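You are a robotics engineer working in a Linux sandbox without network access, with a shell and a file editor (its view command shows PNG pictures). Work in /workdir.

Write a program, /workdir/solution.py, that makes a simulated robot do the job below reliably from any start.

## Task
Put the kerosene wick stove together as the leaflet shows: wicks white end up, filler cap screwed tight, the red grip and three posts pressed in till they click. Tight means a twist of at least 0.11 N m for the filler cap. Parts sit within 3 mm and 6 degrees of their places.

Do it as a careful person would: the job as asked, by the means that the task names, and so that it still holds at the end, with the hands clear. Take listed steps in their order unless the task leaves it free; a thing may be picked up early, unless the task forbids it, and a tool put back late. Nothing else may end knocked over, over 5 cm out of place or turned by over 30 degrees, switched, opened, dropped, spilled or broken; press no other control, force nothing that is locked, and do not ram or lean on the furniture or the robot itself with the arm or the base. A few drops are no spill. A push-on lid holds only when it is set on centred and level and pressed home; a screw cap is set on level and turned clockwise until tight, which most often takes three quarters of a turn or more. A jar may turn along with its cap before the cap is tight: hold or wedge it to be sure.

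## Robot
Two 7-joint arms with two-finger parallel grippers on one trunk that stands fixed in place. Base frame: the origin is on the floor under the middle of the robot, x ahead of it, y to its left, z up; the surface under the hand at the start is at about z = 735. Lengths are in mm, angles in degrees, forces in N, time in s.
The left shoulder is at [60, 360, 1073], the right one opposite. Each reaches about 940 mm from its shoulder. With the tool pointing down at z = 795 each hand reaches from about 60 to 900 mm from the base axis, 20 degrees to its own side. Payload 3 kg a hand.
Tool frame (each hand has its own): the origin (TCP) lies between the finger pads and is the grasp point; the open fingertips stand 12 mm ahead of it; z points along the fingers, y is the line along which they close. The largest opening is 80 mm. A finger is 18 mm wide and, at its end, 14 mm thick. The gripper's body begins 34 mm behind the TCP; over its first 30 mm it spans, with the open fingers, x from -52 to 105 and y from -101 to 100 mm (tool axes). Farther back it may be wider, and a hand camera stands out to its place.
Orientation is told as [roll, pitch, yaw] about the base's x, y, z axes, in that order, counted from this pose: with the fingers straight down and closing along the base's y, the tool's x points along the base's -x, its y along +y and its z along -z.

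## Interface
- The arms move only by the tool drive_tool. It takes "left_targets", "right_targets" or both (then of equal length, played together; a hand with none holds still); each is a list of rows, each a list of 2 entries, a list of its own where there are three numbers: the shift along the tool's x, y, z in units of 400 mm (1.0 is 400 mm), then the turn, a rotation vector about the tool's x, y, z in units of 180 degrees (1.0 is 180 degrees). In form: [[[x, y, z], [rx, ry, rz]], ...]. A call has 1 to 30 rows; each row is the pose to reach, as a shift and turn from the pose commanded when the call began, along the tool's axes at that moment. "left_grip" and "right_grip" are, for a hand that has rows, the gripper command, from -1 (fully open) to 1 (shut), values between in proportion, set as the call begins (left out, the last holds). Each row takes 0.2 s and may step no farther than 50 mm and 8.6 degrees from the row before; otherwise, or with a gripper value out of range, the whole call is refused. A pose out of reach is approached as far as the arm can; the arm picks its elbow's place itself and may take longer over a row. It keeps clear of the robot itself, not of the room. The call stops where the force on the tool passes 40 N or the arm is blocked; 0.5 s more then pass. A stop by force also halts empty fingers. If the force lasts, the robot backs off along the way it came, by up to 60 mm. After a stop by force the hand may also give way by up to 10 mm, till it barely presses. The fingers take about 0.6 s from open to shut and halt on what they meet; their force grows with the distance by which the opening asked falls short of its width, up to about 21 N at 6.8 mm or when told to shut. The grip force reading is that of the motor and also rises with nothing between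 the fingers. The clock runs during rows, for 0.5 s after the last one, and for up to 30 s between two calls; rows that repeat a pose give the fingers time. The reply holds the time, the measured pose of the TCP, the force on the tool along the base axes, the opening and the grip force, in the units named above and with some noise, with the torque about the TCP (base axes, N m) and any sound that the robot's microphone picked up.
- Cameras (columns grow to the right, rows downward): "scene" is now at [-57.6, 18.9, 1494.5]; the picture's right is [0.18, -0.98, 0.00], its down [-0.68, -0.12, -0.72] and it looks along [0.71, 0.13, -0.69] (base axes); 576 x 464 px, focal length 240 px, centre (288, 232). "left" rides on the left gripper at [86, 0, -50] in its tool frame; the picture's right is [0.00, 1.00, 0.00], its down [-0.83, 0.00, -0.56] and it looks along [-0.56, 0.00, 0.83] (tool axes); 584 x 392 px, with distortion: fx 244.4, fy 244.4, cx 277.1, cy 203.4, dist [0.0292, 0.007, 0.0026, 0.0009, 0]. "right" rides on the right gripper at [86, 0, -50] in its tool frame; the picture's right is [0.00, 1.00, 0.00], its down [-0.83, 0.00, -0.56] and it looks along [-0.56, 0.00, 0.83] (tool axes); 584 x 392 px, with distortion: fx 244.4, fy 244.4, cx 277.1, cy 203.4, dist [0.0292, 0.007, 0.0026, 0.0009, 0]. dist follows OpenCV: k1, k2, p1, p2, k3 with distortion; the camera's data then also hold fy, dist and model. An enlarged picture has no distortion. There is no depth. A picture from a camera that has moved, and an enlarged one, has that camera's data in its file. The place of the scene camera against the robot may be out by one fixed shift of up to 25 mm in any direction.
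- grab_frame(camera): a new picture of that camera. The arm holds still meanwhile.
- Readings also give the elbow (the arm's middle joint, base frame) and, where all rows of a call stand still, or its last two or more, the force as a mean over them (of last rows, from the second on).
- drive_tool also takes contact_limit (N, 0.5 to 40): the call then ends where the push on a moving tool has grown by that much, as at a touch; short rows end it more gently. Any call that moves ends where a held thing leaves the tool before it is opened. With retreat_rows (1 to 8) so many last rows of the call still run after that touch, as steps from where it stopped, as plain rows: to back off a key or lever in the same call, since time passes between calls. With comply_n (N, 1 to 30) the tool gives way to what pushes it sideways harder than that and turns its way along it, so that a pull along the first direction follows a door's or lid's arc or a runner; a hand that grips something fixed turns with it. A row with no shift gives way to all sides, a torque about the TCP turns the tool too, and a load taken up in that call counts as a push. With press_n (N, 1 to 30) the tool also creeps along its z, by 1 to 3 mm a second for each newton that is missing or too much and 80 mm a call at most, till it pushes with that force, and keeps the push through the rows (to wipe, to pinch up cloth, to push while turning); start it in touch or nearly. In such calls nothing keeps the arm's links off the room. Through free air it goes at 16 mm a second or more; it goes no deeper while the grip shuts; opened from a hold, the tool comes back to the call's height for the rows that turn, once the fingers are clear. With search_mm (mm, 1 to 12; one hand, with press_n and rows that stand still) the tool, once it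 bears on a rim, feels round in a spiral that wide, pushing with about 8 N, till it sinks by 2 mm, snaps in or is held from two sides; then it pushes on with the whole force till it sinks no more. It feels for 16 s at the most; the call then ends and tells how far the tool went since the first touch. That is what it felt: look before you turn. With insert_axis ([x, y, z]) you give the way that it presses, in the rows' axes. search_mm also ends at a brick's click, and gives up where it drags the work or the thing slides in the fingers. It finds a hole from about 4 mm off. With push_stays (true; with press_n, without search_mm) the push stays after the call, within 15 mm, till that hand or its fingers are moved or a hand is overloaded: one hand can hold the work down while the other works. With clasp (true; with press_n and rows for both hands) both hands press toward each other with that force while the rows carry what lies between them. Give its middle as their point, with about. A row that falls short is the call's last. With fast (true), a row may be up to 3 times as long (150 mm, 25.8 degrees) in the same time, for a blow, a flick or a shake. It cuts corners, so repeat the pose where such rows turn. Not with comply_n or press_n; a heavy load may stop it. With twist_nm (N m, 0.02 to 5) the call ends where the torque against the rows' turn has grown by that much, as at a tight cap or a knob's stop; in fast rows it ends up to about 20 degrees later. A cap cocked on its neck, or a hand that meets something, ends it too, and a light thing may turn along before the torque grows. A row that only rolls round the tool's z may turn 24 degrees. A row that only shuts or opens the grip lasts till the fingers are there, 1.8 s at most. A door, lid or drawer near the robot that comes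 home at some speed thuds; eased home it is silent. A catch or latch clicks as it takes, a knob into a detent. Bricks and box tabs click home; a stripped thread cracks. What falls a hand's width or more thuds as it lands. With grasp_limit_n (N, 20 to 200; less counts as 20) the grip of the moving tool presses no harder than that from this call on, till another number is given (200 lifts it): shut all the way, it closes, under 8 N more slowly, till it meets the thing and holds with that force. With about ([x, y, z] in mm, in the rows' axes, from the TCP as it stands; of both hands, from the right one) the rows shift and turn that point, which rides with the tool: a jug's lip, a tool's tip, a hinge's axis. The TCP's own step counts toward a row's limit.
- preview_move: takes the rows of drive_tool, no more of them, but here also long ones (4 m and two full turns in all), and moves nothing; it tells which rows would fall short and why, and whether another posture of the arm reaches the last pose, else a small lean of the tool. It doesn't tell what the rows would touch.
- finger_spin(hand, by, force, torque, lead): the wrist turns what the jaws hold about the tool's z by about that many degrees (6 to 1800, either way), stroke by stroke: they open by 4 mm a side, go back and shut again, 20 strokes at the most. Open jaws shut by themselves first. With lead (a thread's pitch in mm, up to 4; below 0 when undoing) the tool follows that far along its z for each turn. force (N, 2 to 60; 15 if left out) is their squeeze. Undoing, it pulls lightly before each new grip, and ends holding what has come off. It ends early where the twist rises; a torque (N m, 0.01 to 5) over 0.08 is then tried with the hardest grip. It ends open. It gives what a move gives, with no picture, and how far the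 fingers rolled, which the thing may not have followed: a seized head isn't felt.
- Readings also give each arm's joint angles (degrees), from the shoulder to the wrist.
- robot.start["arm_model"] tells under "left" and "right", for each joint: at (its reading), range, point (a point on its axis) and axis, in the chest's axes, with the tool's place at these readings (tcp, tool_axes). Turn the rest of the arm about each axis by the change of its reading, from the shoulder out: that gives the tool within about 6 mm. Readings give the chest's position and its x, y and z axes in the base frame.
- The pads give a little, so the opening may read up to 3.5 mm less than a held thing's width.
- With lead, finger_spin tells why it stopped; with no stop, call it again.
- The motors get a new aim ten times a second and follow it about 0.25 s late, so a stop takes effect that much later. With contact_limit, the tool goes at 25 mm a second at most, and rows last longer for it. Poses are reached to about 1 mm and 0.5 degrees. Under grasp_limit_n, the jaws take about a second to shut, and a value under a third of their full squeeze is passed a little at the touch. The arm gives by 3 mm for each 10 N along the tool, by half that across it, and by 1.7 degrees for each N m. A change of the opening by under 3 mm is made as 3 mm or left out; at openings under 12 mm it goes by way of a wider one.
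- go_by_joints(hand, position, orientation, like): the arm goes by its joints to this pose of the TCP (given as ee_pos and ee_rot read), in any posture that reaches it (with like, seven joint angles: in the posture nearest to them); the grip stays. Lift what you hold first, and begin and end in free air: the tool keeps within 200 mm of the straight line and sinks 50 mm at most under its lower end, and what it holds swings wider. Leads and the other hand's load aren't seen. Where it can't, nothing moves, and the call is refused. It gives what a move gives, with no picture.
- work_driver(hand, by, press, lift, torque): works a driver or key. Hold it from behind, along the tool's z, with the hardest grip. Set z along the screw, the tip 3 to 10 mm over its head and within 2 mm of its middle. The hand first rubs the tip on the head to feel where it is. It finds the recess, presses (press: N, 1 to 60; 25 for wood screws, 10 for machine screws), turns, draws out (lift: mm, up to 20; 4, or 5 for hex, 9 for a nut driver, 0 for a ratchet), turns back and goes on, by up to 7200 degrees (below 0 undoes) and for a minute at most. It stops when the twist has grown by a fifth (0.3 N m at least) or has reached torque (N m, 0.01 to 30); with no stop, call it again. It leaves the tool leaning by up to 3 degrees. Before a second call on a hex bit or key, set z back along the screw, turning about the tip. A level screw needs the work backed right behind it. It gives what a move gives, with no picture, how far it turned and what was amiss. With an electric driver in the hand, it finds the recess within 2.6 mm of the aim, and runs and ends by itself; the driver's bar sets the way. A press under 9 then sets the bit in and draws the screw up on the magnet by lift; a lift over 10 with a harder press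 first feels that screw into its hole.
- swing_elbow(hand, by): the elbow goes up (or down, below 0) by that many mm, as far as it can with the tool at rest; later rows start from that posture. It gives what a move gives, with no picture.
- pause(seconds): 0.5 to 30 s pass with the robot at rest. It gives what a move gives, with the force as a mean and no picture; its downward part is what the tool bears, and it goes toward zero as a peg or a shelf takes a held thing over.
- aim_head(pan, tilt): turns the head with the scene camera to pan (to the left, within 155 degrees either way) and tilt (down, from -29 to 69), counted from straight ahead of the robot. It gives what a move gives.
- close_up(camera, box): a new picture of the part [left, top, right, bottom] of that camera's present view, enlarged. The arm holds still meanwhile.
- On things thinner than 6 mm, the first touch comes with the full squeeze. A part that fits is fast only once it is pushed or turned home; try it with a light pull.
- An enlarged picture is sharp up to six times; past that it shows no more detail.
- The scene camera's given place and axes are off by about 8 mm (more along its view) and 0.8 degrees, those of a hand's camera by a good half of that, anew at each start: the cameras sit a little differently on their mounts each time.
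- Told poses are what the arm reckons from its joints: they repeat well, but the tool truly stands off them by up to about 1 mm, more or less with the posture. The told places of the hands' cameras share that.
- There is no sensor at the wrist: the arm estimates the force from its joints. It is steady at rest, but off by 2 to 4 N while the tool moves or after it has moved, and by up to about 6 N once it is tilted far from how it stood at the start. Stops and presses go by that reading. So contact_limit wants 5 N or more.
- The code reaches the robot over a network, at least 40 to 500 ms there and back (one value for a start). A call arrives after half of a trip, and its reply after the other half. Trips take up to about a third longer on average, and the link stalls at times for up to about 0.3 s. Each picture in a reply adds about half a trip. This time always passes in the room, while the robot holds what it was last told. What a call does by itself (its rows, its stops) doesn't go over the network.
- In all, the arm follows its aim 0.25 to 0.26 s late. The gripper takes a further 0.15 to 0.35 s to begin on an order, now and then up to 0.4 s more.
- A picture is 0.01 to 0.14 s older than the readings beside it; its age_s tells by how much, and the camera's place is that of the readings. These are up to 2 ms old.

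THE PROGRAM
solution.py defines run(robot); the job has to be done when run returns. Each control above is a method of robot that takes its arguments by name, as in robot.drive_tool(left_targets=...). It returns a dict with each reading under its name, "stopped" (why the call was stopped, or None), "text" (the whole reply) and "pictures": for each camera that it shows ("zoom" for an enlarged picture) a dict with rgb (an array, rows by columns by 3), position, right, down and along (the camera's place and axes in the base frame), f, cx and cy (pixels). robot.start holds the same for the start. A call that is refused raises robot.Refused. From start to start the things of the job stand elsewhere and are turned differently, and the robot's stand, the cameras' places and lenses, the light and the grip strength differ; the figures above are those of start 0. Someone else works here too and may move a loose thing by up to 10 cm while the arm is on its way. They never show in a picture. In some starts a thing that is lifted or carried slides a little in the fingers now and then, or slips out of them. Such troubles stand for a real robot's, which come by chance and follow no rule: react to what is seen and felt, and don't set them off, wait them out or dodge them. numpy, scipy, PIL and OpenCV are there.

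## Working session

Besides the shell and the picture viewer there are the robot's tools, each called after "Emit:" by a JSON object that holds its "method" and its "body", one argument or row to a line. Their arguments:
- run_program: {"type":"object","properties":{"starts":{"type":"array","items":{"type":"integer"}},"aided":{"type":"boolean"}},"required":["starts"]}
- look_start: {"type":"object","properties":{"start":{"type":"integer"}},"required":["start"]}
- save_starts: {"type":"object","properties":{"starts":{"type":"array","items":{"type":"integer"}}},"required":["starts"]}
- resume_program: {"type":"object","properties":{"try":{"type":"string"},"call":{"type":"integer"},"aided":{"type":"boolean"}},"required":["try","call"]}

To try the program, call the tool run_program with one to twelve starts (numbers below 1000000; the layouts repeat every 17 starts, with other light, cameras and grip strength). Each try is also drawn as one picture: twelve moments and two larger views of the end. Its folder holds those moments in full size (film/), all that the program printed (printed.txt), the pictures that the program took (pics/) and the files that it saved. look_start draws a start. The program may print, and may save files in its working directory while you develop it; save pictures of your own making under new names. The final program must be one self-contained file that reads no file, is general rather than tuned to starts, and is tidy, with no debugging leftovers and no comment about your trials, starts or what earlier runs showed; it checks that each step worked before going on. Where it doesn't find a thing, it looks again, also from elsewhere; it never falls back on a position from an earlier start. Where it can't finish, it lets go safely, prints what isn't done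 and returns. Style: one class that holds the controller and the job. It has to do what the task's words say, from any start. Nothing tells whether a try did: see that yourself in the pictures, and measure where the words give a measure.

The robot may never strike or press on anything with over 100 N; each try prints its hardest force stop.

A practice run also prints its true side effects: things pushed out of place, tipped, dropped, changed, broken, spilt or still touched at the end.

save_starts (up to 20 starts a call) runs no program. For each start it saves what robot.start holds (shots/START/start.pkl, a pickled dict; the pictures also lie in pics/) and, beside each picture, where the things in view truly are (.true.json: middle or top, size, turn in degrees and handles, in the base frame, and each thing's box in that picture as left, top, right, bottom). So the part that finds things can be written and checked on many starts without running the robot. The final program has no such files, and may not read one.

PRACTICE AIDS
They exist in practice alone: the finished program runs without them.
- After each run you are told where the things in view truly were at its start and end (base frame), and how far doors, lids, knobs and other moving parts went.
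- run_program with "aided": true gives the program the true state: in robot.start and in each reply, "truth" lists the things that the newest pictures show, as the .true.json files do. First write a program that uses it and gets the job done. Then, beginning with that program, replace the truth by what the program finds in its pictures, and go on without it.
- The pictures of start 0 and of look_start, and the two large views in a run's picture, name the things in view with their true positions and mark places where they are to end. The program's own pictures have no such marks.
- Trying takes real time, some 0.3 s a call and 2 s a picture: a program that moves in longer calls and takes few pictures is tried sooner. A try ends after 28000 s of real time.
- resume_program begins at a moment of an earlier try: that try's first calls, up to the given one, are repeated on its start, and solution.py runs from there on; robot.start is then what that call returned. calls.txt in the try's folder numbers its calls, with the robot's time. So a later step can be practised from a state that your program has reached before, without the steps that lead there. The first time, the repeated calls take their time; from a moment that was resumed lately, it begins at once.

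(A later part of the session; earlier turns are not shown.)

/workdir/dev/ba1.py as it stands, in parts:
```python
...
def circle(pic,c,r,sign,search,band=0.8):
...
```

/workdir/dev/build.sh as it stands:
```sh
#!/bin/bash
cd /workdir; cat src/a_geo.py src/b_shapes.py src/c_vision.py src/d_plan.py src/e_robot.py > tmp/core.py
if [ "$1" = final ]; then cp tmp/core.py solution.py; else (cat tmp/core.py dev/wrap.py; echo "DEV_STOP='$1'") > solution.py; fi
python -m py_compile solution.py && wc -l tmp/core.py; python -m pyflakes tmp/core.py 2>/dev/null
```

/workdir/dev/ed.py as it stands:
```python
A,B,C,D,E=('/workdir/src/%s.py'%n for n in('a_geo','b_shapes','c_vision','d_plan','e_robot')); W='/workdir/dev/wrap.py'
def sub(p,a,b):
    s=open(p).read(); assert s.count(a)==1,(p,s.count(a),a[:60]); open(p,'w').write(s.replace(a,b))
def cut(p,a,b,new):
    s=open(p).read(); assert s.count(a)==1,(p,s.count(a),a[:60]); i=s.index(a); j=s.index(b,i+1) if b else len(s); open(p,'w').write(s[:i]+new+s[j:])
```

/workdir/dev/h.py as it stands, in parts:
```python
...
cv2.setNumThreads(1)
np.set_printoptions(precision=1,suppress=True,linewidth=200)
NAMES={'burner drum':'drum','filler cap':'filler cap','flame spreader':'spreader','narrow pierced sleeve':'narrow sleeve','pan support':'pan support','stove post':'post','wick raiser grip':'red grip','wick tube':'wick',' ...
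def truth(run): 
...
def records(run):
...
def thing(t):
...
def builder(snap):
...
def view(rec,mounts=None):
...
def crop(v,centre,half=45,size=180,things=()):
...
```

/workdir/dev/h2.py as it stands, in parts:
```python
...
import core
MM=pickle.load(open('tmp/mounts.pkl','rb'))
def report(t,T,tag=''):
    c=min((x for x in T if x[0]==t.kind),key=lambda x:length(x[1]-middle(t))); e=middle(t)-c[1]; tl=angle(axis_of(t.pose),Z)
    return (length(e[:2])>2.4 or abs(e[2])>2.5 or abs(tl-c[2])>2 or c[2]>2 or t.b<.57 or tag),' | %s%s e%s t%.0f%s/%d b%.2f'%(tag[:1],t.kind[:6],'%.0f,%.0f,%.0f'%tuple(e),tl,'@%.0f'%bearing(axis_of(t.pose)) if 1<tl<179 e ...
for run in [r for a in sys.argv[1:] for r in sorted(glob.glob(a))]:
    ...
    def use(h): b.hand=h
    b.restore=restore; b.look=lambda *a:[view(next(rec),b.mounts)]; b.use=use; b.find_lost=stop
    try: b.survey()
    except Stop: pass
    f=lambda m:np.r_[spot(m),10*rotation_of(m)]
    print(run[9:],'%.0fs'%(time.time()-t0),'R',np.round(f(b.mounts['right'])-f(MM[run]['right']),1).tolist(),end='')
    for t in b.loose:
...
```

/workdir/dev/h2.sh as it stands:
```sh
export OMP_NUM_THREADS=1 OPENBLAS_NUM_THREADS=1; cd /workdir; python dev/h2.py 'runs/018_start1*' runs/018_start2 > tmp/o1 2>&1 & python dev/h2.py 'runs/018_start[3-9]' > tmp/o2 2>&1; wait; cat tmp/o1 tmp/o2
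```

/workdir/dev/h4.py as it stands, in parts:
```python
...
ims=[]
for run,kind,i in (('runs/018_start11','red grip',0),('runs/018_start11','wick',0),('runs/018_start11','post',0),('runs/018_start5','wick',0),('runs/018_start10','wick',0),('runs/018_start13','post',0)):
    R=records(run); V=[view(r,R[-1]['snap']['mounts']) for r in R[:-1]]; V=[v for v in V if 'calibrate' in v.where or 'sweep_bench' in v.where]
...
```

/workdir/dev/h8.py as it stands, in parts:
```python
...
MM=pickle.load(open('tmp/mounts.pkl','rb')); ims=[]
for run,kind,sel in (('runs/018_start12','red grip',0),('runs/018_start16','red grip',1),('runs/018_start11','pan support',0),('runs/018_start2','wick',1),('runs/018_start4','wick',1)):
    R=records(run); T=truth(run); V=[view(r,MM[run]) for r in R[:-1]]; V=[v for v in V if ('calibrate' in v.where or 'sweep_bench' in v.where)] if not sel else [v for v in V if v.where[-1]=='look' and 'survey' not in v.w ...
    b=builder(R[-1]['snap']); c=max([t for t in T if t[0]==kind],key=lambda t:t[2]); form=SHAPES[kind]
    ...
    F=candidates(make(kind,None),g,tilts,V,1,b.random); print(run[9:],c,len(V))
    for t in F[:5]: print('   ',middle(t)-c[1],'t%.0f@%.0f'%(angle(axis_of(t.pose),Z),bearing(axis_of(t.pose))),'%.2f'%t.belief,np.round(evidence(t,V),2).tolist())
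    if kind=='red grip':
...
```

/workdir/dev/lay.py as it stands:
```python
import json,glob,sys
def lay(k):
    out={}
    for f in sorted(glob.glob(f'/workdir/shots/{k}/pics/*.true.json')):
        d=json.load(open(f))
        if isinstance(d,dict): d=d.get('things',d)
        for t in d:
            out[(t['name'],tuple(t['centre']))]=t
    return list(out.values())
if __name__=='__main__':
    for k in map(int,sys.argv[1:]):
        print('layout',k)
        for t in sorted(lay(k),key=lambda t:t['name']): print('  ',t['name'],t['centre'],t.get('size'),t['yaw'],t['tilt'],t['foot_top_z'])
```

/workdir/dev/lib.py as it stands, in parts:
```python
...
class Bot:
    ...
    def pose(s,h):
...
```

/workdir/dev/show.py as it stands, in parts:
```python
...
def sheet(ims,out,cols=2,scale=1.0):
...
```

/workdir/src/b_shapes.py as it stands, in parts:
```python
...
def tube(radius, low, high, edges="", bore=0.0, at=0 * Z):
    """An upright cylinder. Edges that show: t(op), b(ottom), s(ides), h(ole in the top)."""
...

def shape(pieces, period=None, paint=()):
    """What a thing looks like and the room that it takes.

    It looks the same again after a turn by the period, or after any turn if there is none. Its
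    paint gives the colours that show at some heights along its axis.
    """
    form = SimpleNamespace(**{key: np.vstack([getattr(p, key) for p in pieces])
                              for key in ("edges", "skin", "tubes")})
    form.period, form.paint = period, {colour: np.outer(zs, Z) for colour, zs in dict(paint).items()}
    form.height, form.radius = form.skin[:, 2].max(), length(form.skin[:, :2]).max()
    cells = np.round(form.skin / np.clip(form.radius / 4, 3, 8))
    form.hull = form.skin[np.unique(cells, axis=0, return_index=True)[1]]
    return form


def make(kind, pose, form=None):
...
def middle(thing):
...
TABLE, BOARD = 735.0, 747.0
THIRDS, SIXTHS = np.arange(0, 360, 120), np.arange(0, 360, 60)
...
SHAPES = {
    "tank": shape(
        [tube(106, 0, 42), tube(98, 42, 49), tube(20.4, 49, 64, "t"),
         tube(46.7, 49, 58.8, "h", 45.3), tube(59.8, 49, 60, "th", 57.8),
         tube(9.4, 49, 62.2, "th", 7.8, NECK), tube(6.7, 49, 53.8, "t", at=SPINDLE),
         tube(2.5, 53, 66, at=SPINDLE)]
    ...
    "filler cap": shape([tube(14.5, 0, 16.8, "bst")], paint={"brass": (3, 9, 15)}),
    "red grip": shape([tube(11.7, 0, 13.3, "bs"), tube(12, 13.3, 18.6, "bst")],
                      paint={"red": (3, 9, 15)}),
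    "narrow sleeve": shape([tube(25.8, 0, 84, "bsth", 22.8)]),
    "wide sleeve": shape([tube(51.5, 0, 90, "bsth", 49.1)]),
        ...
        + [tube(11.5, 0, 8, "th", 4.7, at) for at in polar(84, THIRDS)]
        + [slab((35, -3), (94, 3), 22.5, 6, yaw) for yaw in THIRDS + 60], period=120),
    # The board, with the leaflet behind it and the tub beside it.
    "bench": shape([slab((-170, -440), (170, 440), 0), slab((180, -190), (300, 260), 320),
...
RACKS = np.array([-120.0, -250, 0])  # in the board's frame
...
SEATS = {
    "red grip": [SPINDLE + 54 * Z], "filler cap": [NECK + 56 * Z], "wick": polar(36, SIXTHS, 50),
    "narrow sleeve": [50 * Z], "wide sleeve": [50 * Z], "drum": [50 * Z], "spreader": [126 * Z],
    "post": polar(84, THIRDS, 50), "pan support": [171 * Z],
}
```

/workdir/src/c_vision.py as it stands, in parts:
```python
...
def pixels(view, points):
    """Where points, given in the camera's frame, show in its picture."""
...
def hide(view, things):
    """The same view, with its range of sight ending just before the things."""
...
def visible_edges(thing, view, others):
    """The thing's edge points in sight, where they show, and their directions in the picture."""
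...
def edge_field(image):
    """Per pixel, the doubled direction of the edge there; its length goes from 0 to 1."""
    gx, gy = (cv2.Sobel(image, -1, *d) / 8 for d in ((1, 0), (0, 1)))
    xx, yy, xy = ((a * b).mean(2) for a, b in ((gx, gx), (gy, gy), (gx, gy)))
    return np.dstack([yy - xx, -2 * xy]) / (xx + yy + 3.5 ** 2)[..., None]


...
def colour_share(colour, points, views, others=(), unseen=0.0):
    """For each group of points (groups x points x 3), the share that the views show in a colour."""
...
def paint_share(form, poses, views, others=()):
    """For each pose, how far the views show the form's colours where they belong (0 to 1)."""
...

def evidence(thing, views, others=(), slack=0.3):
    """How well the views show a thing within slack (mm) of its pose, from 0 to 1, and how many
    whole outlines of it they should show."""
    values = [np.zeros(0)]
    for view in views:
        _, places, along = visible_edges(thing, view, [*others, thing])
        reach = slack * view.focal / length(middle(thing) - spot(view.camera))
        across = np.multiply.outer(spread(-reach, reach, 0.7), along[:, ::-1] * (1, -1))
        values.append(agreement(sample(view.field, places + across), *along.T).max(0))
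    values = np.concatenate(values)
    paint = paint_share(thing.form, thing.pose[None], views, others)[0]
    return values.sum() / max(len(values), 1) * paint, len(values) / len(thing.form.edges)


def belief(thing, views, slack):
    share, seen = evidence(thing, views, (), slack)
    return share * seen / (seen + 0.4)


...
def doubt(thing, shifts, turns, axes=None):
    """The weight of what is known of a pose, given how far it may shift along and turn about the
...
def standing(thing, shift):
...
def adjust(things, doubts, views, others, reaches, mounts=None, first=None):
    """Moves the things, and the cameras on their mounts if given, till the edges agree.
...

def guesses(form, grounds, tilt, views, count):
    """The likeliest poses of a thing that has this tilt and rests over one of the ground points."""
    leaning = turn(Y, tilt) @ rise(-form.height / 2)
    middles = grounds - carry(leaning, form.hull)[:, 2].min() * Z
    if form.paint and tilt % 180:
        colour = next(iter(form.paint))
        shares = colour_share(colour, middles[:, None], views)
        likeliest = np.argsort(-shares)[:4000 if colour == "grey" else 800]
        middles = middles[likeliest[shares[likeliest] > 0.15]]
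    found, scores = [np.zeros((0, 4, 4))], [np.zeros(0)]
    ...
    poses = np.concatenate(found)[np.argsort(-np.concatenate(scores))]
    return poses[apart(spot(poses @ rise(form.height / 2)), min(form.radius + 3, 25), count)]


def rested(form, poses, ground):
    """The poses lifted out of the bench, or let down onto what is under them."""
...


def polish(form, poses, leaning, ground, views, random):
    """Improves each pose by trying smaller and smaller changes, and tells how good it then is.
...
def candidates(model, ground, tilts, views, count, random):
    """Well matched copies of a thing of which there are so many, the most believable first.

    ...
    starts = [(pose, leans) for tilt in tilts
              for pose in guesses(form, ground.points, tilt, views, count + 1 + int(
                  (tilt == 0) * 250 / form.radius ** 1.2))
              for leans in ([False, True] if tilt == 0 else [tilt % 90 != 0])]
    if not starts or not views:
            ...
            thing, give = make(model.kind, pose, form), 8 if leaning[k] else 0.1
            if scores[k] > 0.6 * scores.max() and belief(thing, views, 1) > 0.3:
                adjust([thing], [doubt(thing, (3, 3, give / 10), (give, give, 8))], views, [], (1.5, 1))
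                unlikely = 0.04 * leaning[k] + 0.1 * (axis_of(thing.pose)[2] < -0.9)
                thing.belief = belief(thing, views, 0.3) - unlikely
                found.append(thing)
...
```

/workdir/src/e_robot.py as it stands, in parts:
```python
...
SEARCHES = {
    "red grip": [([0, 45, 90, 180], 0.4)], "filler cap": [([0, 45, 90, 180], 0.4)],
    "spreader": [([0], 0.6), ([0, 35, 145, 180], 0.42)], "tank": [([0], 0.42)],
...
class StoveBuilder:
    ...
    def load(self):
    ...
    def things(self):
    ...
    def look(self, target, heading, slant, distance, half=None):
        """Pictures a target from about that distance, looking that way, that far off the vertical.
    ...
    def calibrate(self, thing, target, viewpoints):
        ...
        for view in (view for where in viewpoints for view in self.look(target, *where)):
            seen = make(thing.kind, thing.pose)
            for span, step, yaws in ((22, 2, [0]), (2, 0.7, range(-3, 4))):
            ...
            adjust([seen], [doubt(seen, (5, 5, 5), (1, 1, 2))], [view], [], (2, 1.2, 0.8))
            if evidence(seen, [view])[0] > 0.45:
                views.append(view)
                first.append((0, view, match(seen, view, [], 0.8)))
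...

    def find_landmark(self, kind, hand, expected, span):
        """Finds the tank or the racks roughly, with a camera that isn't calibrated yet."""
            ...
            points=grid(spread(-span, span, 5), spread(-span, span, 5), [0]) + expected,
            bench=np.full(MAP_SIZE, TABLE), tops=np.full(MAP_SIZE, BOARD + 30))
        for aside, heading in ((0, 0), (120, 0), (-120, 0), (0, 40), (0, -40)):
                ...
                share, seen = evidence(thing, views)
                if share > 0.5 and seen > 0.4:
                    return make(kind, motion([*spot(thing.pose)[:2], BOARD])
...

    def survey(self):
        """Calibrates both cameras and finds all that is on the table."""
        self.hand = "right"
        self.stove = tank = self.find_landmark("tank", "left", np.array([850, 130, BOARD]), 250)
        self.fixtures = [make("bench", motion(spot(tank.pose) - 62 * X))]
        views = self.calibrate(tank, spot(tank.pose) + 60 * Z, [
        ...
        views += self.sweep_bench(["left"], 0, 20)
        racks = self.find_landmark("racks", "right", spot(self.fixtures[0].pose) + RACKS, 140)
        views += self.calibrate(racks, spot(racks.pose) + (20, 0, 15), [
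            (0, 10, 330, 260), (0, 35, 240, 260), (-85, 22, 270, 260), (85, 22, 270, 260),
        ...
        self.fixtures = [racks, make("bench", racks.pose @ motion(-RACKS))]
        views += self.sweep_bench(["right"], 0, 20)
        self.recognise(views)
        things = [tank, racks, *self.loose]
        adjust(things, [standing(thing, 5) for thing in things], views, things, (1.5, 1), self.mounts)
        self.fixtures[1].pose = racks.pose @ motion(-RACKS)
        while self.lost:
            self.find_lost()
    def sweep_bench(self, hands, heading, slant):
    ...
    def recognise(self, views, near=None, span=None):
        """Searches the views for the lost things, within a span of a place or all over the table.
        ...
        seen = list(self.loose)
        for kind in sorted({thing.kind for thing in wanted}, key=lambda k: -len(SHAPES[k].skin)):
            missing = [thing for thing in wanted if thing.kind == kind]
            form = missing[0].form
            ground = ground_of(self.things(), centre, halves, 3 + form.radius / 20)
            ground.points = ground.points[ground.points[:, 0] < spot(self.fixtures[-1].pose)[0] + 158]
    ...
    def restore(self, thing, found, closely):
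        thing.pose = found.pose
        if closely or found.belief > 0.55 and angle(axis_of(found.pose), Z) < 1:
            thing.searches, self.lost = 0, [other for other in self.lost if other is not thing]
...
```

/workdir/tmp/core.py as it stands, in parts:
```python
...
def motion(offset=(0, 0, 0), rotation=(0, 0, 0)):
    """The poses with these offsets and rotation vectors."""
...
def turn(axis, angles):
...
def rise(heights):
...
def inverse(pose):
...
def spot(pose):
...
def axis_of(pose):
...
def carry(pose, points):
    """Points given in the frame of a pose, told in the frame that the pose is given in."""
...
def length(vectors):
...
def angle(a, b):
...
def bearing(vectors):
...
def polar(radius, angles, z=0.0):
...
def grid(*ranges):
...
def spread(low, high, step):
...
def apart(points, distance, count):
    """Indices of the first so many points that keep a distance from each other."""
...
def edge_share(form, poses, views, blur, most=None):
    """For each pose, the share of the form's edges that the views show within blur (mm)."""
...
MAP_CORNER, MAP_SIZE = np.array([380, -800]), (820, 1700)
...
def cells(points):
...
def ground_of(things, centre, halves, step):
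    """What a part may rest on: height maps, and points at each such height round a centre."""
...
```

View /workdir/tmp/a.png

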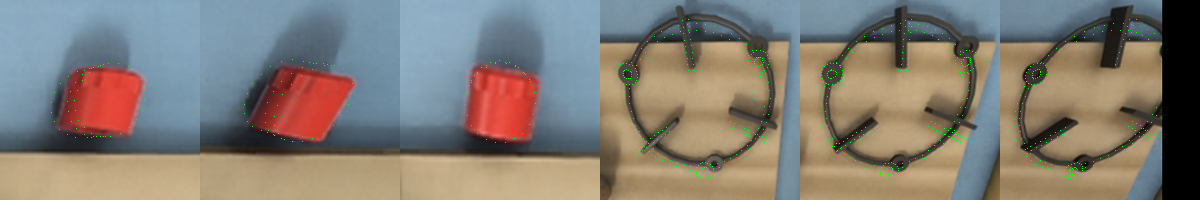

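```bash
cd /workdir; cat > dev/h9.py <<'E'
from h import *
MM=pickle.load(open('tmp/mounts.pkl','rb'))
def field(image,c,k,p):
    gx, gy = (cv2.Sobel(image, -1, *d) / 8 for d in ((1, 0), (0, 1)))
    xx, yy, xy = ((a * b).mean(2) for a, b in ((gx, gx), (gy, gy), (gx, gy)))
    e=xx+yy; m=cv2.dilate(e,np.ones((k,k)))
    return np.dstack([yy - xx, -2 * xy]) / (e**(1-p)*m**p + c**2)[..., None]
VAR=[(3.5,1,0),(2.5,1,0),(2.5,3,1),(2.5,5,1),(2.5,7,1),(1.5,5,1)]
for run,kind in (('runs/018_start12','red grip'),('runs/018_start16','red grip'),('runs/018_start10','red grip'),('runs/018_start3','red grip'),('runs/018_start4','wick'),('runs/018_start2','wick')):
    R=records(run); T=truth(run); A=[view(r,MM[run]) for r in R[:-1]]
    c=max([t for t in T if t[0]==kind],key=lambda t:t[2]); form=SHAPES[kind]; b=builder(R[-1]['snap'])
    for name,V in (('survey',[v for v in A if 'calibrate' in v.where or 'sweep_bench' in v.where]),('study',[v for v in A[18:] if length(pixels(v,carry(inverse(v.camera),c[1][None]))[0]-(292,195))<90][-3:])):
        if not V: continue
        V=[hide(v,[b.stove,b.fixtures[0]]) for v in V]
        g=ground_of(b.things(),c[1],(20,20),2); H={}
        for tl in (0,90,180) if kind!='wick' else (0,90,20):
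            P=guesses(form,g.points,tl,V,2)
            if not len(P): continue
            P,s=polish(form,P,np.array([tl==20]*len(P)),g,V,b.random); P=P[s.argmax()]
            for nm,p in ((tl,P),('f',P@rise(form.height)@turn(X,180))) if tl==90 and kind!='wick' else ((tl,P),):
                t=make(kind,p); gv=8 if tl==20 else .1; adjust([t],[doubt(t,(3,3,gv/10),(gv,gv,8))],V,[],(1.5,1)); H['t%.0f@%.0f'%(angle(axis_of(t.pose),Z),bearing(axis_of(t.pose)) if tl%180 else 0)]=t
        out=[]
        for var in VAR:
            for v in V: v.field=field(v.image,*var)
            out.append('/'.join('%2.0f'%(100*evidence(t,V)[0]) for t in H.values()))
        for v in V: v.field=edge_field(v.image)
        print(run[14:],kind[:4],c[2],name,len(V),*H,'::',' | '.join(out))
E
python dev/h9.py
```

```text
12 red  90 survey 16 t0@0 t90@-91 t90@88 t180@0 :: 64/44/45/65 | 67/47/48/68 | 43/31/30/45 | 37/28/27/39 | 34/25/25/35 | 37/28/28/40
12 red  90 study 3 t0@0 t90@83 t90@-95 t180@0 :: 45/37/36/52 | 48/39/39/56 | 34/30/29/38 | 31/26/25/33 | 27/22/22/30 | 31/27/27/34
16 red  90 survey 16 t0@0 t90@-87 t90@95 t180@0 :: 61/44/43/62 | 64/46/46/65 | 40/27/29/39 | 32/22/23/32 | 28/20/21/28 | 32/23/24/33
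16 red  90 study 3 t0@0 t90@180 t90@0 t180@0 :: 53/59/51/58 | 58/61/51/63 | 43/48/43/44 | 39/43/39/39 | 34/39/36/35 | 41/44/39/41
10 red  90 survey 16 t0@0 t90@-90 t90@87 t180@0 :: 62/42/42/63 | 66/45/44/67 | 41/28/27/41 | 36/25/23/35 | 33/23/21/32 | 36/26/23/36
10 red  90 study 3 t0@0 t90@85 t90@-95 t180@0 :: 55/37/37/61 | 59/41/40/66 | 43/31/30/41 | 38/28/27/37 | 35/25/25/34 | 40/31/30/38
3 red  0 survey 16 t0@0 t90@95 t90@-85 t180@0 :: 76/46/41/79 | 78/48/43/82 | 60/31/29/63 | 55/28/27/56 | 51/26/25/52 | 55/28/27/57
4 wick 13 survey 16 t0@0 t90@-174 t11@80 :: 67/ 5/66 | 69/ 6/68 | 48/ 4/45 | 43/ 3/38 | 39/ 2/34 | 43/ 3/39
4 wick 13 study 3 t0@0 t90@-179 t17@62 :: 48/21/54 | 52/24/58 | 34/17/37 | 29/15/32 | 26/13/27 | 31/16/33
2 wick 90 survey 16 t0@0 t90@-177 t26@-122 ::  1/55/21 |  1/57/21 |  1/40/15 |  1/34/13 |  1/29/12 |  1/34/13
2 wick 90 study 3 t0@0 t90@-177 t22@141 :: 10/61/20 | 11/64/21 |  9/48/15 |  9/44/13 |  8/39/12 |  9/44/14
```

```bash
cd /workdir; python - <<'E'
import sys; sys.path.insert(0,'dev')
from ed import *
cut(B,'''    "red grip": shape([''','''    "narrow sleeve": shape''','''    "red grip": shape([tube(11.9, 0, 18.8, "bst")], paint={"red": (3, 9, 15)},
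                      marks=[tube(12, 13.3, 18.8, "b")]),
''')
sub(B,"def shape(pieces, period=None, paint=()):","def shape(pieces, period=None, paint=(), marks=()):")
sub(B,"""    paint gives the colours that show at some heights along its axis.
""","""    paint gives the colours that show at some heights along its axis. Its marks are faint edges
    that tell its ends apart.
""")
sub(B,"""    form.height, form.radius =""","""    form.marks = marks and shape(marks)
    form.height, form.radius =""")
sub(C,"""    return np.dstack([yy - xx, -2 * xy]) / (xx + yy + 3.5 ** 2)[..., None]""","""    strongest = cv2.dilate(xx + yy, np.ones((5, 5)))
    return np.dstack([yy - xx, -2 * xy]) / (strongest + 2.5 ** 2)[..., None]""")
sub(C,"def evidence(thing, views, others=(), slack=0.3):","def evidence(thing, views, others=(), slack=0.7):")
sub(C,"spread(-reach, reach, 0.7)","spread(-reach, reach, 0.6)")
sub(C,"""def belief(thing, views, slack):
    share, seen = evidence(thing, views, (), slack)
    return share * seen / (seen + 0.4)""","""def belief(thing, views, slack=0.6):
    share, seen = evidence(thing, views, (), slack)
    if thing.form.marks:
        share += 0.2 * evidence(make(thing.kind, thing.pose, thing.form.marks), views, [thing])[0]
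    return share * seen / (seen + 0.4)""")
sub(C,"belief(thing, views, 1) > 0.3","belief(thing, views, 1.2) > 0.25")
sub(C,"belief(thing, views, 0.3) - unlikely","belief(thing, views) - unlikely")
sub(C,"min(form.radius + 3, 25), count)]","min(form.radius + 3, 12), count)]")
sub(C,"""count + 1 + int(
                  (tilt == 0) * 250 / form.radius ** 1.2))""","""count + 2 + int(
                  (tilt == 0) * 500 / form.radius ** 1.8))""")
sub(E,"3 + form.radius / 20)","min(3 + form.radius / 20, 5))")
cut(E,'''    "red grip": [([0, 45''','}\n','''    "red grip": [([0, 45, 90, 180], 0.3)], "filler cap": [([0, 45, 90, 180], 0.3)],
    "spreader": [([0], 0.42), ([0, 35, 145, 180], 0.3)], "tank": [([0], 0.3)],
    "wick": [([0], 0.42), ([0, 20, 45, 70, 90], 0.28)], "any": [([0], 0.3), ([90], 0.4)],
''')
sub(E,"found.belief > 0.55 and","found.belief > 0.42 and")
sub(E,"evidence(seen, [view])[0] > 0.45","evidence(seen, [view])[0] > 0.35")
sub(E,"if share > 0.5 and seen > 0.4","if share > 0.4 and seen > 0.4")
p='dev/h2.py'
sub(p,"or t.b<.57 or","or t.b<.47 or")
sub(p,"    f=lambda m","    bs={k:'%.0f'%(100*min([t.b for t in b.loose if t.kind==k] or [0])) for k in SEATS}\n    f=lambda m")
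sub(p,"'R',np.round(f(b.mounts['right'])-f(MM[run]['right']),1).tolist(),end='')","*bs.values(),end='')")
E
dev/build.sh; cd /workdir; OMP_NUM_THREADS=1 python -m cProfile -o tmp/prof dev/h2.py runs/018_start12 & OMP_NUM_THREADS=1 python dev/h2.py runs/018_start11; wait; python -c "
import pstats; s=pstats.Stats('tmp/prof'); s.sort_stats('cumtime').print_stats('core',18)" | tail -22 | cut -c1-110
```

```text
1471 tmp/core.py
start12 80s 0 47 43 47 0 61 53 47 42 | pan su e-1,-1,1 t0/0 b0.42 | narrow e0,-1,-0 t0/0 b0.47 | filler e1,-1,-1 t0/0 b0.47 | wick e2,-0,-0 t0/0 b0.45 | wick e2,0,-0 t0/0 b0.44 | wick e2,-1,-0 t0/0 b0.43 | ?red gr e1,-0,-0 t90@174/90 b0.52 | ?wick e2,-0,-0 t90@179/90 b0.34 | ?wick e2,0,-0 t90@-179/90 b0.34 | ?wick e1,0,-0 t0/0 b0.39 | ?wide s e2,-0,-0 t11@-91/11 b0.35 | !wide s e1,-1,-1 t11@-91/11 b0.54 | !wick e2,0,-0 t90@179/90 b0.41 | !wick e2,0,-0 t90@-179/90 b0.40 | !red gr e2,0,-0 t90@172/90 b0.58 LOST ['wick']
start11 152s 61 46 44 51 0 54 49 45 0 | post e0,-0,0 t0/0 b0.47 | post e0,0,0 t0/0 b0.45 | filler e0,-0,-1 t0/0 b0.46 | wick e1,1,-0 t0/0 b0.44 | ?wick e-0,1,-0 t0/0 b0.38 | ?wick e0,0,-0 t0/0 b0.38 | ?wick e1,-0,-0 t0/0 b0.39 | ?wick e0,1,-0 t0/0 b0.40 | ?wick e0,0,-0 t0/0 b0.42 | ?wide s e-353,576,-3 t90@1/13 b0.46 | ?pan su e-57,-191,85 t90@0/0 b0.51 LOST ['wick', 'wick', 'wick', 'wick', 'wick', 'wide sleeve', 'pan support']

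   ncalls  tottime  percall  cumtime  percall filename:lineno(function)
       19    0.014    0.001   87.575    4.609 /workdir/tmp/core.py:558(candidates)
        5    0.013    0.003   87.148   17.430 /workdir/tmp/core.py:1114(recognise)
        1    0.003    0.003   79.764   79.764 /workdir/tmp/core.py:1062(survey)
      594    9.236    0.016   64.553    0.109 /workdir/tmp/core.py:353(edge_share)
       40    0.169    0.004   55.091    1.377 /workdir/tmp/core.py:508(guesses)
       19    0.072    0.004   21.197    1.116 /workdir/tmp/core.py:534(polish)
      120    0.008    0.000   20.981    0.175 /workdir/tmp/core.py:539(best)
    14739   12.854    0.001   15.100    0.001 /workdir/tmp/core.py:262(outline)
    57913    0.804    0.000   12.937    0.000 /workdir/tmp/core.py:294(sample)
      121    0.323    0.003    8.900    0.074 /workdir/tmp/core.py:475(adjust)
    19055    0.507    0.000    8.801    0.000 /workdir/tmp/core.py:302(in_sight)
     1232    0.860    0.001    7.137    0.006 /workdir/tmp/core.py:378(colour_share)
     7091    0.316    0.000    6.915    0.001 /workdir/tmp/core.py:329(visible_edges)
    71291    6.524    0.000    6.810    0.000 /workdir/tmp/core.py:58(carry)
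     3450    0.396    0.000    6.292    0.002 /workdir/tmp/core.py:422(match)
      865    0.025    0.000    6.176    0.007 /workdir/tmp/core.py:393(paint_share)
      120    0.041    0.000    6.002    0.050 /workdir/tmp/core.py:528(rested)
      240    1.437    0.006    5.916    0.025 /workdir/tmp/core.py:644(headroom)
```

```bash
cd /workdir; cat > dev/h8.py <<'E'
from h import *
import core
MM=pickle.load(open('tmp/mounts.pkl','rb'))
run='runs/018_start11'; R=records(run); T=truth(run); V=[view(r,MM[run]) for r in R[:-1]]; V=[v for v in V if ('calibrate' in v.where or 'sweep_bench' in v.where)]
b=builder(R[-1]['snap']); V=[hide(v,[b.stove,b.fixtures[0]]) for v in V]
for kind,tilts in (('pan support',[0]),('wide sleeve',[0,12]),('drum',[0]),('wick',[0,45]),('post',[0]),('red grip',[0,45,90]),('spreader',[0])):
    c=max([t for t in T if t[0]==kind],key=lambda t:t[2]); form=SHAPES[kind]
    g=ground_of(b.things(),spot(b.fixtures[-1].pose)-20*X,(215,560),min(3+form.radius/20,5))
    for tl in tilts:
        if tl==12: g=ground_of(b.things(),c[1],(40,40),5)
        t0=time.time(); P=guesses(form,g.points,tl,V,4); print(kind,tl,len(g.points),len(form.edges),len(form.hull),'%.1fs'%(time.time()-t0),[(np.round(spot(p@rise(form.height/2))-c[1]).astype(int).tolist(),round(s,2).item()) for p,s in zip(P,edge_share(form,P,V,1.2+form.radius/40))] if form.radius>40 else '')
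    if kind=='pan support':
        P=motion([*c[1][:2],746.5])@turn(Z,np.arange(0,120,2)); s=edge_share(form,P,V,1); print(s.max(),s.argmax(),edge_share(form,P[[0,s.argmax()]],V,3.5)*100); t=make(kind,P[s.argmax()]); print(evidence(t,V))
E
python dev/h8.py
```

```text
pan support 0 24013 271 221 3.4s [([141, -347, 1], 0.11), ([121, -322, 1], 0.09), ([111, -332, 1], 0.1), ([111, -347, 1], 0.09)]
0.22603512726778902 5 [ 7.8 14.1]
(np.float64(0.4276998677082609), 2.870848708487085)
wide sleeve 0 24013 196 584 2.3s [([-90, 428, 2], 0.11), ([-175, 958, 2], 0.09), ([-360, 603, -10], 0.09), ([35, 958, 2], 0.1)]
wide sleeve 12 384 196 584 1.4s [([0, -5, 0], 0.11), ([-20, 5, 12], 0.09), ([15, -10, 12], 0.07), ([-5, 0, 12], 0.07)]
drum 0 24013 196 1000 1.9s [([-3, -1, 0], 0.22), ([-68, 749, 0], 0.08), ([-78, 729, 0], 0.08), ([-68, 769, 0], 0.07)]
wick 0 55247 63 227 1.9s 
wick 45 55247 63 227 2.2s 
post 0 53592 58 727 1.5s 
red grip 0 46480 50 284 2.1s 
red grip 45 46480 50 284 2.2s 
red grip 90 46480 50 284 3.0s 
spreader 0 30503 63 131 1.9s 
```

```bash
cd /workdir; python - <<'E'
import sys; sys.path.insert(0,'dev')
from ed import *
cut(C,'def guesses(','def rested(','''def guesses(form, ground, tilt, views, count):
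    """The likeliest poses of a thing that has this tilt and rests over one of the ground's points."""
    leaning = turn(Y, tilt) @ rise(-form.height / 2)
    middles = ground.points - carry(leaning, form.hull)[:, 2].min() * Z
    if form.paint:
        colour, points = list(form.paint.items())[0 if tilt else -1]
        probes = middles if tilt else ground.points + points[-1]
        shares = colour_share(colour, probes[:, None], views)
        likeliest = np.argsort(-shares)[:600 if tilt and colour != "grey" else 5000]
        middles = middles[likeliest[shares[likeliest] > 0.15]]
    turned = turn(Z, np.arange(0, 360 if tilt % 180 else 1, 15)) @ leaning
    poses = (motion(middles)[:, None] @ turned).reshape(-1, 4, 4)
    for most, keep in ((14, 30000), (24 + int(form.radius), 3000)):
        if len(poses) > keep or keep == 3000:
            scores = edge_share(form, poses, views, 1.2 + form.radius / 40, most)
            best = np.argsort(-scores)[:keep]
            poses, scores = poses[best], scores[best]
    points = carry(poses, form.hull[::len(form.hull) // 60])
    buried = np.mean(points[..., 2] < ground.tops[cells(points)] - 28, 1) > 0.08 + 3 / form.radius
    poses = poses[np.argsort(-scores * paint_share(form, poses, views) * ~buried)]
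    return poses[apart(spot(poses @ rise(form.height / 2)), 8 + form.radius / 5, count)]


''')
cut(C,"""              for pose in guesses(""","""              for leans""","""              for pose in guesses(form, ground, tilt, views, count + (2 if tilt else 14))
""")
sub(E,"tops=np.full(MAP_SIZE, BOARD + 30))","tops=np.full(MAP_SIZE, BOARD + 20))")
sub(E,"found.belief > 0.42 and","found.belief > 0.37 and")
sub(E,'"wick": [([0], 0.42)','"wick": [([0], 0.37)'); sub(E,'"spreader": [([0], 0.42)','"spreader": [([0], 0.4)')
sub('dev/h2.py',"or t.b<.47 or","or t.b<.37 or")
E
dev/build.sh; timeout 570 bash dev/h2.sh
```

```text
1473 tmp/core.py
start10 49s 0 50 39 46 43 51 53 45 44 | ?red gr e-0,-1,-0 t90@172/90 b0.49 | MISSING post | !red gr e-0,-1,-0 t90@173/90 b0.57 LOST ['post']
start11 57s 59 45 37 52 0 52 48 42 0 | MISSING wide sleeve | MISSING pan support LOST ['wide sleeve', 'pan support']
start12 88s 0 0 0 0 0 0 0 0 0 | MISSING red grip | MISSING filler cap | MISSING wick | MISSING wick | MISSING wick | MISSING wick | MISSING wick | ?wick e8,-4,12 t90@180/90 b0.36 | ?narrow e-196,-127,-28 t90@-0/0 b0.42 | MISSING wide sleeve | MISSING drum | MISSING spreader | MISSING post | MISSING post | MISSING post | ?pan su e-53,-263,64 t90@-0/0 b0.40 LOST ['red grip', 'filler cap', 'wick', 'wick', 'wick', 'wick', 'wick', 'wick', 'narrow sleeve', 'wide sleeve', 'drum', 'spreader', 'post', 'post', 'post', 'pan support']
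start13 41s 67 43 39 50 44 56 52 46 42 LOST []
start16 59s 0 43 38 44 44 49 42 38 38 | ?red gr e1,0,-3 t0/90 b0.34 | ?wick e1,-0,-0 t0/0 b0.36 | !red gr e2,-16,12 t90@-180/90 b0.44 LOST ['wick']
start2 49s 0 48 40 49 46 61 51 47 41 | ?red gr e1,-1,-0 t90@156/90 b0.47 | ?wick e1,-0,-0 t90@-177/90 b0.34 | !wick e1,0,-0 t90@-177/90 b0.42 | !red gr e1,-1,-0 t90@155/90 b0.58 LOST []
start3 87s 0 0 0 0 0 0 0 0 0 | ?red gr e1,2,-9 t29@-87/0 b0.40 | MISSING filler cap | MISSING wick | MISSING wick | MISSING wick | MISSING wick | MISSING wick | MISSING wick | MISSING narrow sleeve | MISSING wide sleeve | MISSING drum | MISSING spreader | MISSING post | MISSING post | MISSING post | MISSING pan support LOST ['red grip', 'filler cap', 'wick', 'wick', 'wick', 'wick', 'wick', 'wick', 'narrow sleeve', 'wide sleeve', 'drum', 'spreader', 'post', 'post', 'post', 'pan support']
start4 74s 58 46 37 45 39 51 49 0 0 | wick e1,4,-0 t0/13 b0.38 | ?wick e-0,1,-0 t0/0 b0.37 | ?post e-1,1,0 t0/0 b0.31 | ?post e-1,2,-0 t0/0 b0.32 | ?post e-1,2,-0 t0/0 b0.34 | ?pan su e-155,-144,74 t90@-0/0 b0.53 LOST ['wick', 'post', 'post', 'post', 'pan support']
start5 58s 56 39 41 0 46 55 39 46 0 | ?wick e1,-2,-0 t90@171/90 b0.30 | ?narrow e1,2,-0 t0/0 b0.36 | ?pan su e-119,-160,79 t90@0/0 b0.51 | !wick e-0,0,-0 t90@177/90 b0.41 LOST ['narrow sleeve', 'pan support']
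start6 76s 42 41 37 50 45 55 46 37 40 | red gr e0,-1,-3 t0/87 b0.42 | ?wick e2,-0,1 t42@0/46 b0.32 | ?wick e1,2,0 t72@113/72 b0.34 | MISSING post | !wick e1,1,-1 t71@114/72 b0.37 | !wick e1,0,1 t44@1/46 b0.29 LOST ['post']
start7 44s 59 44 37 47 44 48 49 43 0 | ?wick e0,0,-0 t90@174/90 b0.30 | ?wick e-0,1,-0 t90@-179/90 b0.33 | ?wick e-0,0,-0 t0/0 b0.35 | ?pan su e-3,0,2 t1@-166/0 b0.31 | !wick e-1,1,-0 t90@-179/90 b0.40 | !wick e-0,-0,-0 t90@174/90 b0.36 LOST ['wick', 'pan support']
start9 78s 52 38 37 38 44 48 0 47 0 | ?wick e-1,0,-0 t90@-180/90 b0.32 | ?spread e0,3,0 t0/0 b0.31 | ?pan su e-105,-131,72 t90@0/0 b0.43 | !wick e-1,-0,-0 t90@-180/90 b0.38 LOST ['spreader', 'pan support']
```

```bash
cd /workdir; python - <<'E'
import sys; sys.path.insert(0,'dev')
from ed import *
sub(B,"""    form.period, form.paint = period, {colour: np.outer(zs, Z) for colour, zs in dict(paint).items()}
""","""    form.period = period
    form.paint = {colour: places if np.ndim(places) > 1 else np.outer(places, Z)
                  for colour, places in dict(paint).items()}
""")
sub(B,"""paint gives the colours that show at some heights along its axis. Its marks are faint edges
    that tell its ends apart.""","""paint gives the colours that show at some points, or heights along its axis. Its marks are
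    faint edges that tell its ends apart.""")
sub(B,"for yaw in THIRDS + 60], period=120),","""for yaw in THIRDS + 60],
        period=120, paint={"grey": polar(82.5, range(15, 360, 30), 3)}),""")
cut(C,"""        colour, points = list(""","""    poses = (motion(middles)""","""        colour, points = list(form.paint.items())[0 if tilt else -1]
        centred = tilt and not form.period
        probes = middles[:, None] + (0 if centred else carry(leaning, points))
        shares = colour_share(colour, probes, views)
        likeliest = np.argsort(-shares)[:600 if tilt and colour != "grey" else 4000]
        middles = middles[likeliest[shares[likeliest] > 0.15]]
    turned = turn(Z, np.arange(0, 360 if tilt % 180 else (form.period or 0) % 360 or 1, 15)) @ leaning
""")
sub(C,"def belief(thing, views, slack=0.6):","def belief(thing, views, slack=0.8):")
sub(C,"belief(thing, views, 1.2) > 0.25","belief(thing, views, 1.5) > 0.25")
cut(E,'''    "red grip": [([0, 45''','}\n','''    "red grip": [([0, 45, 90, 180], 0.3)], "filler cap": [([0, 45, 90, 180], 0.3)],
    "spreader": [([0], 0.4), ([0, 35, 145, 180], 0.3)], "tank": [([0], 0.3)],
    "wick": [([0], 0.37), ([0, 20, 45, 70, 90], 0.27)], "post": [([0], 0.3), ([45, 80, 90], 0.4)],
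    "pan support": [([0], 0.3), ([180], 0.35)], "any": [([0], 0.35), ([0, 12], 0.3), ([90], 0.5)],
''')
sub(E,"""        views += self.sweep_bench(["right"], 0, 20)
        self.recognise(views)
        things = [tank, racks, *self.loose]
        adjust(things, [standing(thing, 5) for thing in things], views, things, (1.5, 1), self.mounts)
        self.fixtures[1].pose = racks.pose @ motion(-RACKS)
""","""        for heading, slant, distance in ((50, 35, 340), (70, 40, 220)):
            views += self.look(spot(tank.pose) + 60 * Z, heading, slant, distance, 160)
        views += self.sweep_bench(["right"], 0, 20)
        for reaches in ((2.5, 1.5, 1), (1.5, 1)):
            things = [tank, racks, *self.loose]
            adjust(things, [standing(t, 5) for t in things], views, things, reaches, self.mounts)
            self.fixtures[1].pose = racks.pose @ motion(-RACKS)
            self.recognise(views)
""")
sub(E,"""        for kind in sorted({thing.kind for thing in wanted}""","""        for kind in sorted({thing.kind for thing in wanted}""")
p='dev/h2.py'
sub(p,"b.look=lambda *a:[view(next(rec),b.mounts)];","b.look=lambda *a:[] if a[1] in(50,70) and '018' in run else [view(next(rec),b.mounts)];")
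E
dev/build.sh; cat > dev/h8.py <<'E'
from h import *
for run in ('runs/018_start12','runs/018_start3'):
    R=records(run); b=builder(R[0]['snap']); print(spot(R[-1]['snap']['stove'][1]),spot(R[-1]['snap']['fixtures'][0][1]))
    for r in R[:-1]:
        if 'find_landmark' in r['where']:
            kind='tank' if r['snap']['hand']=='left' else 'racks'; V=[view(r)]
            ex,span=(np.array([850,130,747.]),250) if kind=='tank' else (spot(R[-1]['snap']['fixtures'][0][1])+(3,2,0),140)
            g=SimpleNamespace(points=grid(spread(-span,span,5),spread(-span,span,5),[0])+ex,bench=np.full(MAP_SIZE,TABLE),tops=np.full(MAP_SIZE,BOARD+20))
            for t in candidates(make(kind,None),g,[0],V,1,b.random)[:3]:
                adjust([t],[doubt(t,(5,5,5),(1,1,3))],V,[],(2,1.2)); print(kind,spot(t.pose),'%.1f %.2f'%(bearing(t.pose[:,0]),t.belief),np.round(evidence(t,V),2))
E
sed -i 's/precision=1/precision=2/' dev/h.py; python dev/h8.py
```

```text
1481 tmp/core.py
[809.54 189.23 747.  ] [628.21 -59.97 747.  ]
tank [809.07 184.88 747.45] 0.6 0.39 [0.54 0.98]
tank [810.25 185.66 748.46] 0.6 0.34 [0.52 0.98]
racks [ 624.45 -100.13  746.32] -0.6 0.30 [0.56 1.  ]
racks [ 624.81 -100.1   745.95] -0.4 0.29 [0.56 1.  ]
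racks [632.51 -36.84 734.88] -0.8 0.25 [0.38 1.  ]
[809.72 190.76 747.  ] [627.24 -58.68 747.  ]
tank [803.49 184.47 746.45] 0.7 0.36 [0.5  0.98]
tank [804.62 183.95 741.91] 0.1 0.34 [0.53 0.98]
racks [587.02 -52.82 748.84] 180.0 0.32 [0.68 1.  ]
racks [592.8  -50.96 738.71] -177.7 0.32 [0.54 1.  ]
racks [586.24 -10.68 750.09] 180.0 0.31 [0.57 1.  ]
```

```bash
cd /workdir; python - <<'E'
import sys; sys.path.insert(0,'dev')
from ed import *
sub(C,"def guesses(",'''def locate(kind, pose, view, stages):
    """Finds an upright thing near a pose in the view of a camera that isn't calibrated yet.

    Each stage searches a span with a step, at some turns.
    """
    thing = make(kind, pose)
    for span, step, yaws in [*stages, (2, 0.7, range(-2, 3))]:
        x, y, yaw = grid(spread(-span, span, step), spread(-span, span, step), yaws).T
        poses = motion(np.c_[x, y, 0 * x]) @ thing.pose @ turn(Z, yaw)
        scores = edge_share(thing.form, poses, [view], step / 2.5) * (1 - np.hypot(x, y) / 1000)
        thing.pose = poses[np.argmax(scores)]
    adjust([thing], [doubt(thing, (5, 5, 5), (1, 1, 2))], [view], [], (2, 1.2, 0.8))
    share, seen = evidence(thing, [view])
    return thing if share > 0.4 and seen > 0.3 else None


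def guesses(''')
cut(E,"""            seen = make(thing.kind, thing.pose)""","""                views.append(view)""","""            if seen := locate(thing.kind, thing.pose, view, [(22, 2, [0])]):
""")
cut(E,"    def find_landmark(","    def survey",'''    def find_landmark(self, kind, hand, expected, stages):
        """Finds the tank or the racks roughly."""
        self.use(hand)
        for aside, heading in ((0, 0), (120, 0), (-120, 0), (0, 40), (0, -40)):
            for view in self.look(expected + aside * Y, heading, 30, 400):
                if thing := locate(kind, motion(expected), view, stages):
                    return make(kind, motion([*spot(thing.pose)[:2], BOARD])
                                @ turn(Z, bearing(thing.pose[:, 0])))
        raise RuntimeError(f"the {kind} can't be found")

''')
sub(E,"""self.find_landmark("tank", "left", np.array([850, 130, BOARD]), 250)""","""self.find_landmark("tank", "left", np.array([850, 130, BOARD]),
                                               [(250, 4, [0]), (4, 2, range(0, 360, 3))])""")
sub(E,"""self.find_landmark("racks", "right", spot(self.fixtures[0].pose) + RACKS, 140)""","""self.find_landmark("racks", "right", spot(self.fixtures[0].pose) + RACKS,
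                                   [(120, 2.5, [0])])""")
E
dev/build.sh; timeout 570 bash dev/h2.sh
```

```text
1487 tmp/core.py
start10 31s 0 50 43 51 45 56 53 46 45 | ?red gr e0,-0,-0 t90@172/90 b0.51 | !red gr e-0,-1,-0 t90@173/90 b0.59 LOST []
start11 85s 62 47 38 55 0 57 49 44 43 | ?wide s e1,-0,-2 t14@-58/13 b0.45 | MISSING post | !wide s e-1,1,-0 t13@-61/13 b0.43 LOST ['post']
start12 67s 0 48 41 47 0 62 53 48 44 | ?red gr e1,-0,-0 t90@174/90 b0.52 | ?wick e2,-0,-0 t90@179/90 b0.35 | ?wick e2,0,-0 t90@-179/90 b0.36 | ?wide s e2,-1,-1 t11@-87/11 b0.40 | !wide s e1,-1,-1 t10@-91/11 b0.56 | !wick e2,0,-0 t90@178/90 b0.44 | !wick e2,0,-0 t90@-179/90 b0.42 | !red gr e2,0,-0 t90@172/90 b0.59 LOST []
start13 46s 68 45 42 51 45 61 53 47 45 LOST []
start16 43s 38 46 39 48 47 54 48 45 43 | red gr e1,-2,-3 t0/90 b0.38 LOST []
start2 55s 50 51 41 51 48 62 52 48 43 | red gr e0,-1,-3 t0/90 b0.50 | ?wick e1,0,-0 t90@-177/90 b0.35 | !wick e1,0,-0 t90@-177/90 b0.44 LOST []
start3 39s 68 49 44 53 46 59 55 46 45 | ?wick e0,1,-0 t90@180/90 b0.36 | !wick e-0,1,-0 t90@-180/90 b0.44 LOST []
start4 36s 62 50 42 50 42 62 53 46 41 | wick e1,4,-0 t0/13 b0.44 LOST []
start5 53s 63 48 47 52 48 63 56 47 45 | ?wick e0,0,-0 t90@176/90 b0.32 | !wick e-0,0,-0 t90@177/90 b0.43 LOST []
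start6 73s 42 48 40 52 45 56 48 43 41 | red gr e1,0,-3 t0/87 b0.42 | ?wick e0,2,0 t69@113/72 b0.35 | ?wick e1,-0,0 t42@-0/46 b0.35 | !wick e1,2,1 t68@113/72 b0.30 LOST ['wick']
start7 45s 64 47 38 52 46 54 53 46 39 | ?wick e0,0,-0 t90@174/90 b0.34 | ?wick e-0,1,-0 t90@-179/90 b0.34 | !wick e-0,1,-0 t90@-179/90 b0.43 | !wick e-0,-0,-0 t90@174/90 b0.42 LOST []
start9 58s 64 48 45 50 47 57 49 49 43 | ?wick e-1,0,-0 t90@-180/90 b0.34 | !wick e-1,-0,-0 t90@-180/90 b0.42 LOST []
```

```bash
cd /workdir; cat > dev/h8.py <<'E'
from h import *
MM=pickle.load(open('tmp/mounts.pkl','rb')); ims=[]
for run,i,head in (('runs/018_start6',1,0),('runs/018_start6',0,113),('runs/018_start12',1,180),('runs/018_start4',0,63)):
    R=records(run); T=truth(run); A=[view(r,MM[run]) for r in R[18:-1]]
    c=sorted([t for t in T if t[2]>3 and t[0] in('wick','red grip','wide sleeve')],key=lambda t:t[1][1])[i]; V=A[3*i:3*i+3]
    t=make('wick',motion(c[1])@turn(Z,head)@turn(Y,c[2])@rise(-23)); adjust([t],[doubt(t,(1,1,.1),(.1,.1,3))],V,[],(1.5,1))
    print(c,middle(t)-c[1],belief(t,V),paint_share(t.form,t.pose[None],V),[round(evidence(make('wick',t.pose,shape([f])),V,[t])[0].item(),2) for f in (tube(6,0,36.5,'b'),tube(6,0,36.5,'s'),tube(6,0,36.5,'t'),tube(5.3,36.5,45.8,'s'),tube(5.3,36.5,45.8,'t'))])
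    for v in V:
        im=crop(v,c[1],30,200); 
        if im is None: continue
        l=carry(inverse(v.camera),c[1][None])[0]; p=pixels(v,l); s=100/(30*v.focal/l[2])
        for q in visible_edges(t,v,[t])[1]: cv2.circle(im,tuple(int(round(x)) for x in (q-p)*s+100),1,(0,255,0),-1)
        ims.append(im)
sheet(ims,'tmp/a.png',6)
E
python dev/h8.py
```

```text
('wick', array([ 575., -104.,  754.]), 46, 159.0) [-0.07  0.   -0.07] 0.0 [1.] [0.0, 0.0, 0.0, 0.0, 0.0]
('wick', array([ 668., -315.,  747.]), 72, 53.0) [ 0.48  1.27 -0.04] 0.3228224468774268 [1.] [0.74, 0.34, 0.54, 0.47, 0.17]
('wick', array([549., -36., 741.]), 90, -89.0) [ 0.47  0.43 -0.04] 0.36455343103412724 [1.] [0.36, 0.7, 0.19, 0.6, 0.26]
('wick', array([ 660., -129.,  770.]), 13, -16.0) [-0.26 -0.04 -0.09] 0.34659104776780714 [1.] [0.24, 0.21, 0.47, 0.57, 0.51]
```

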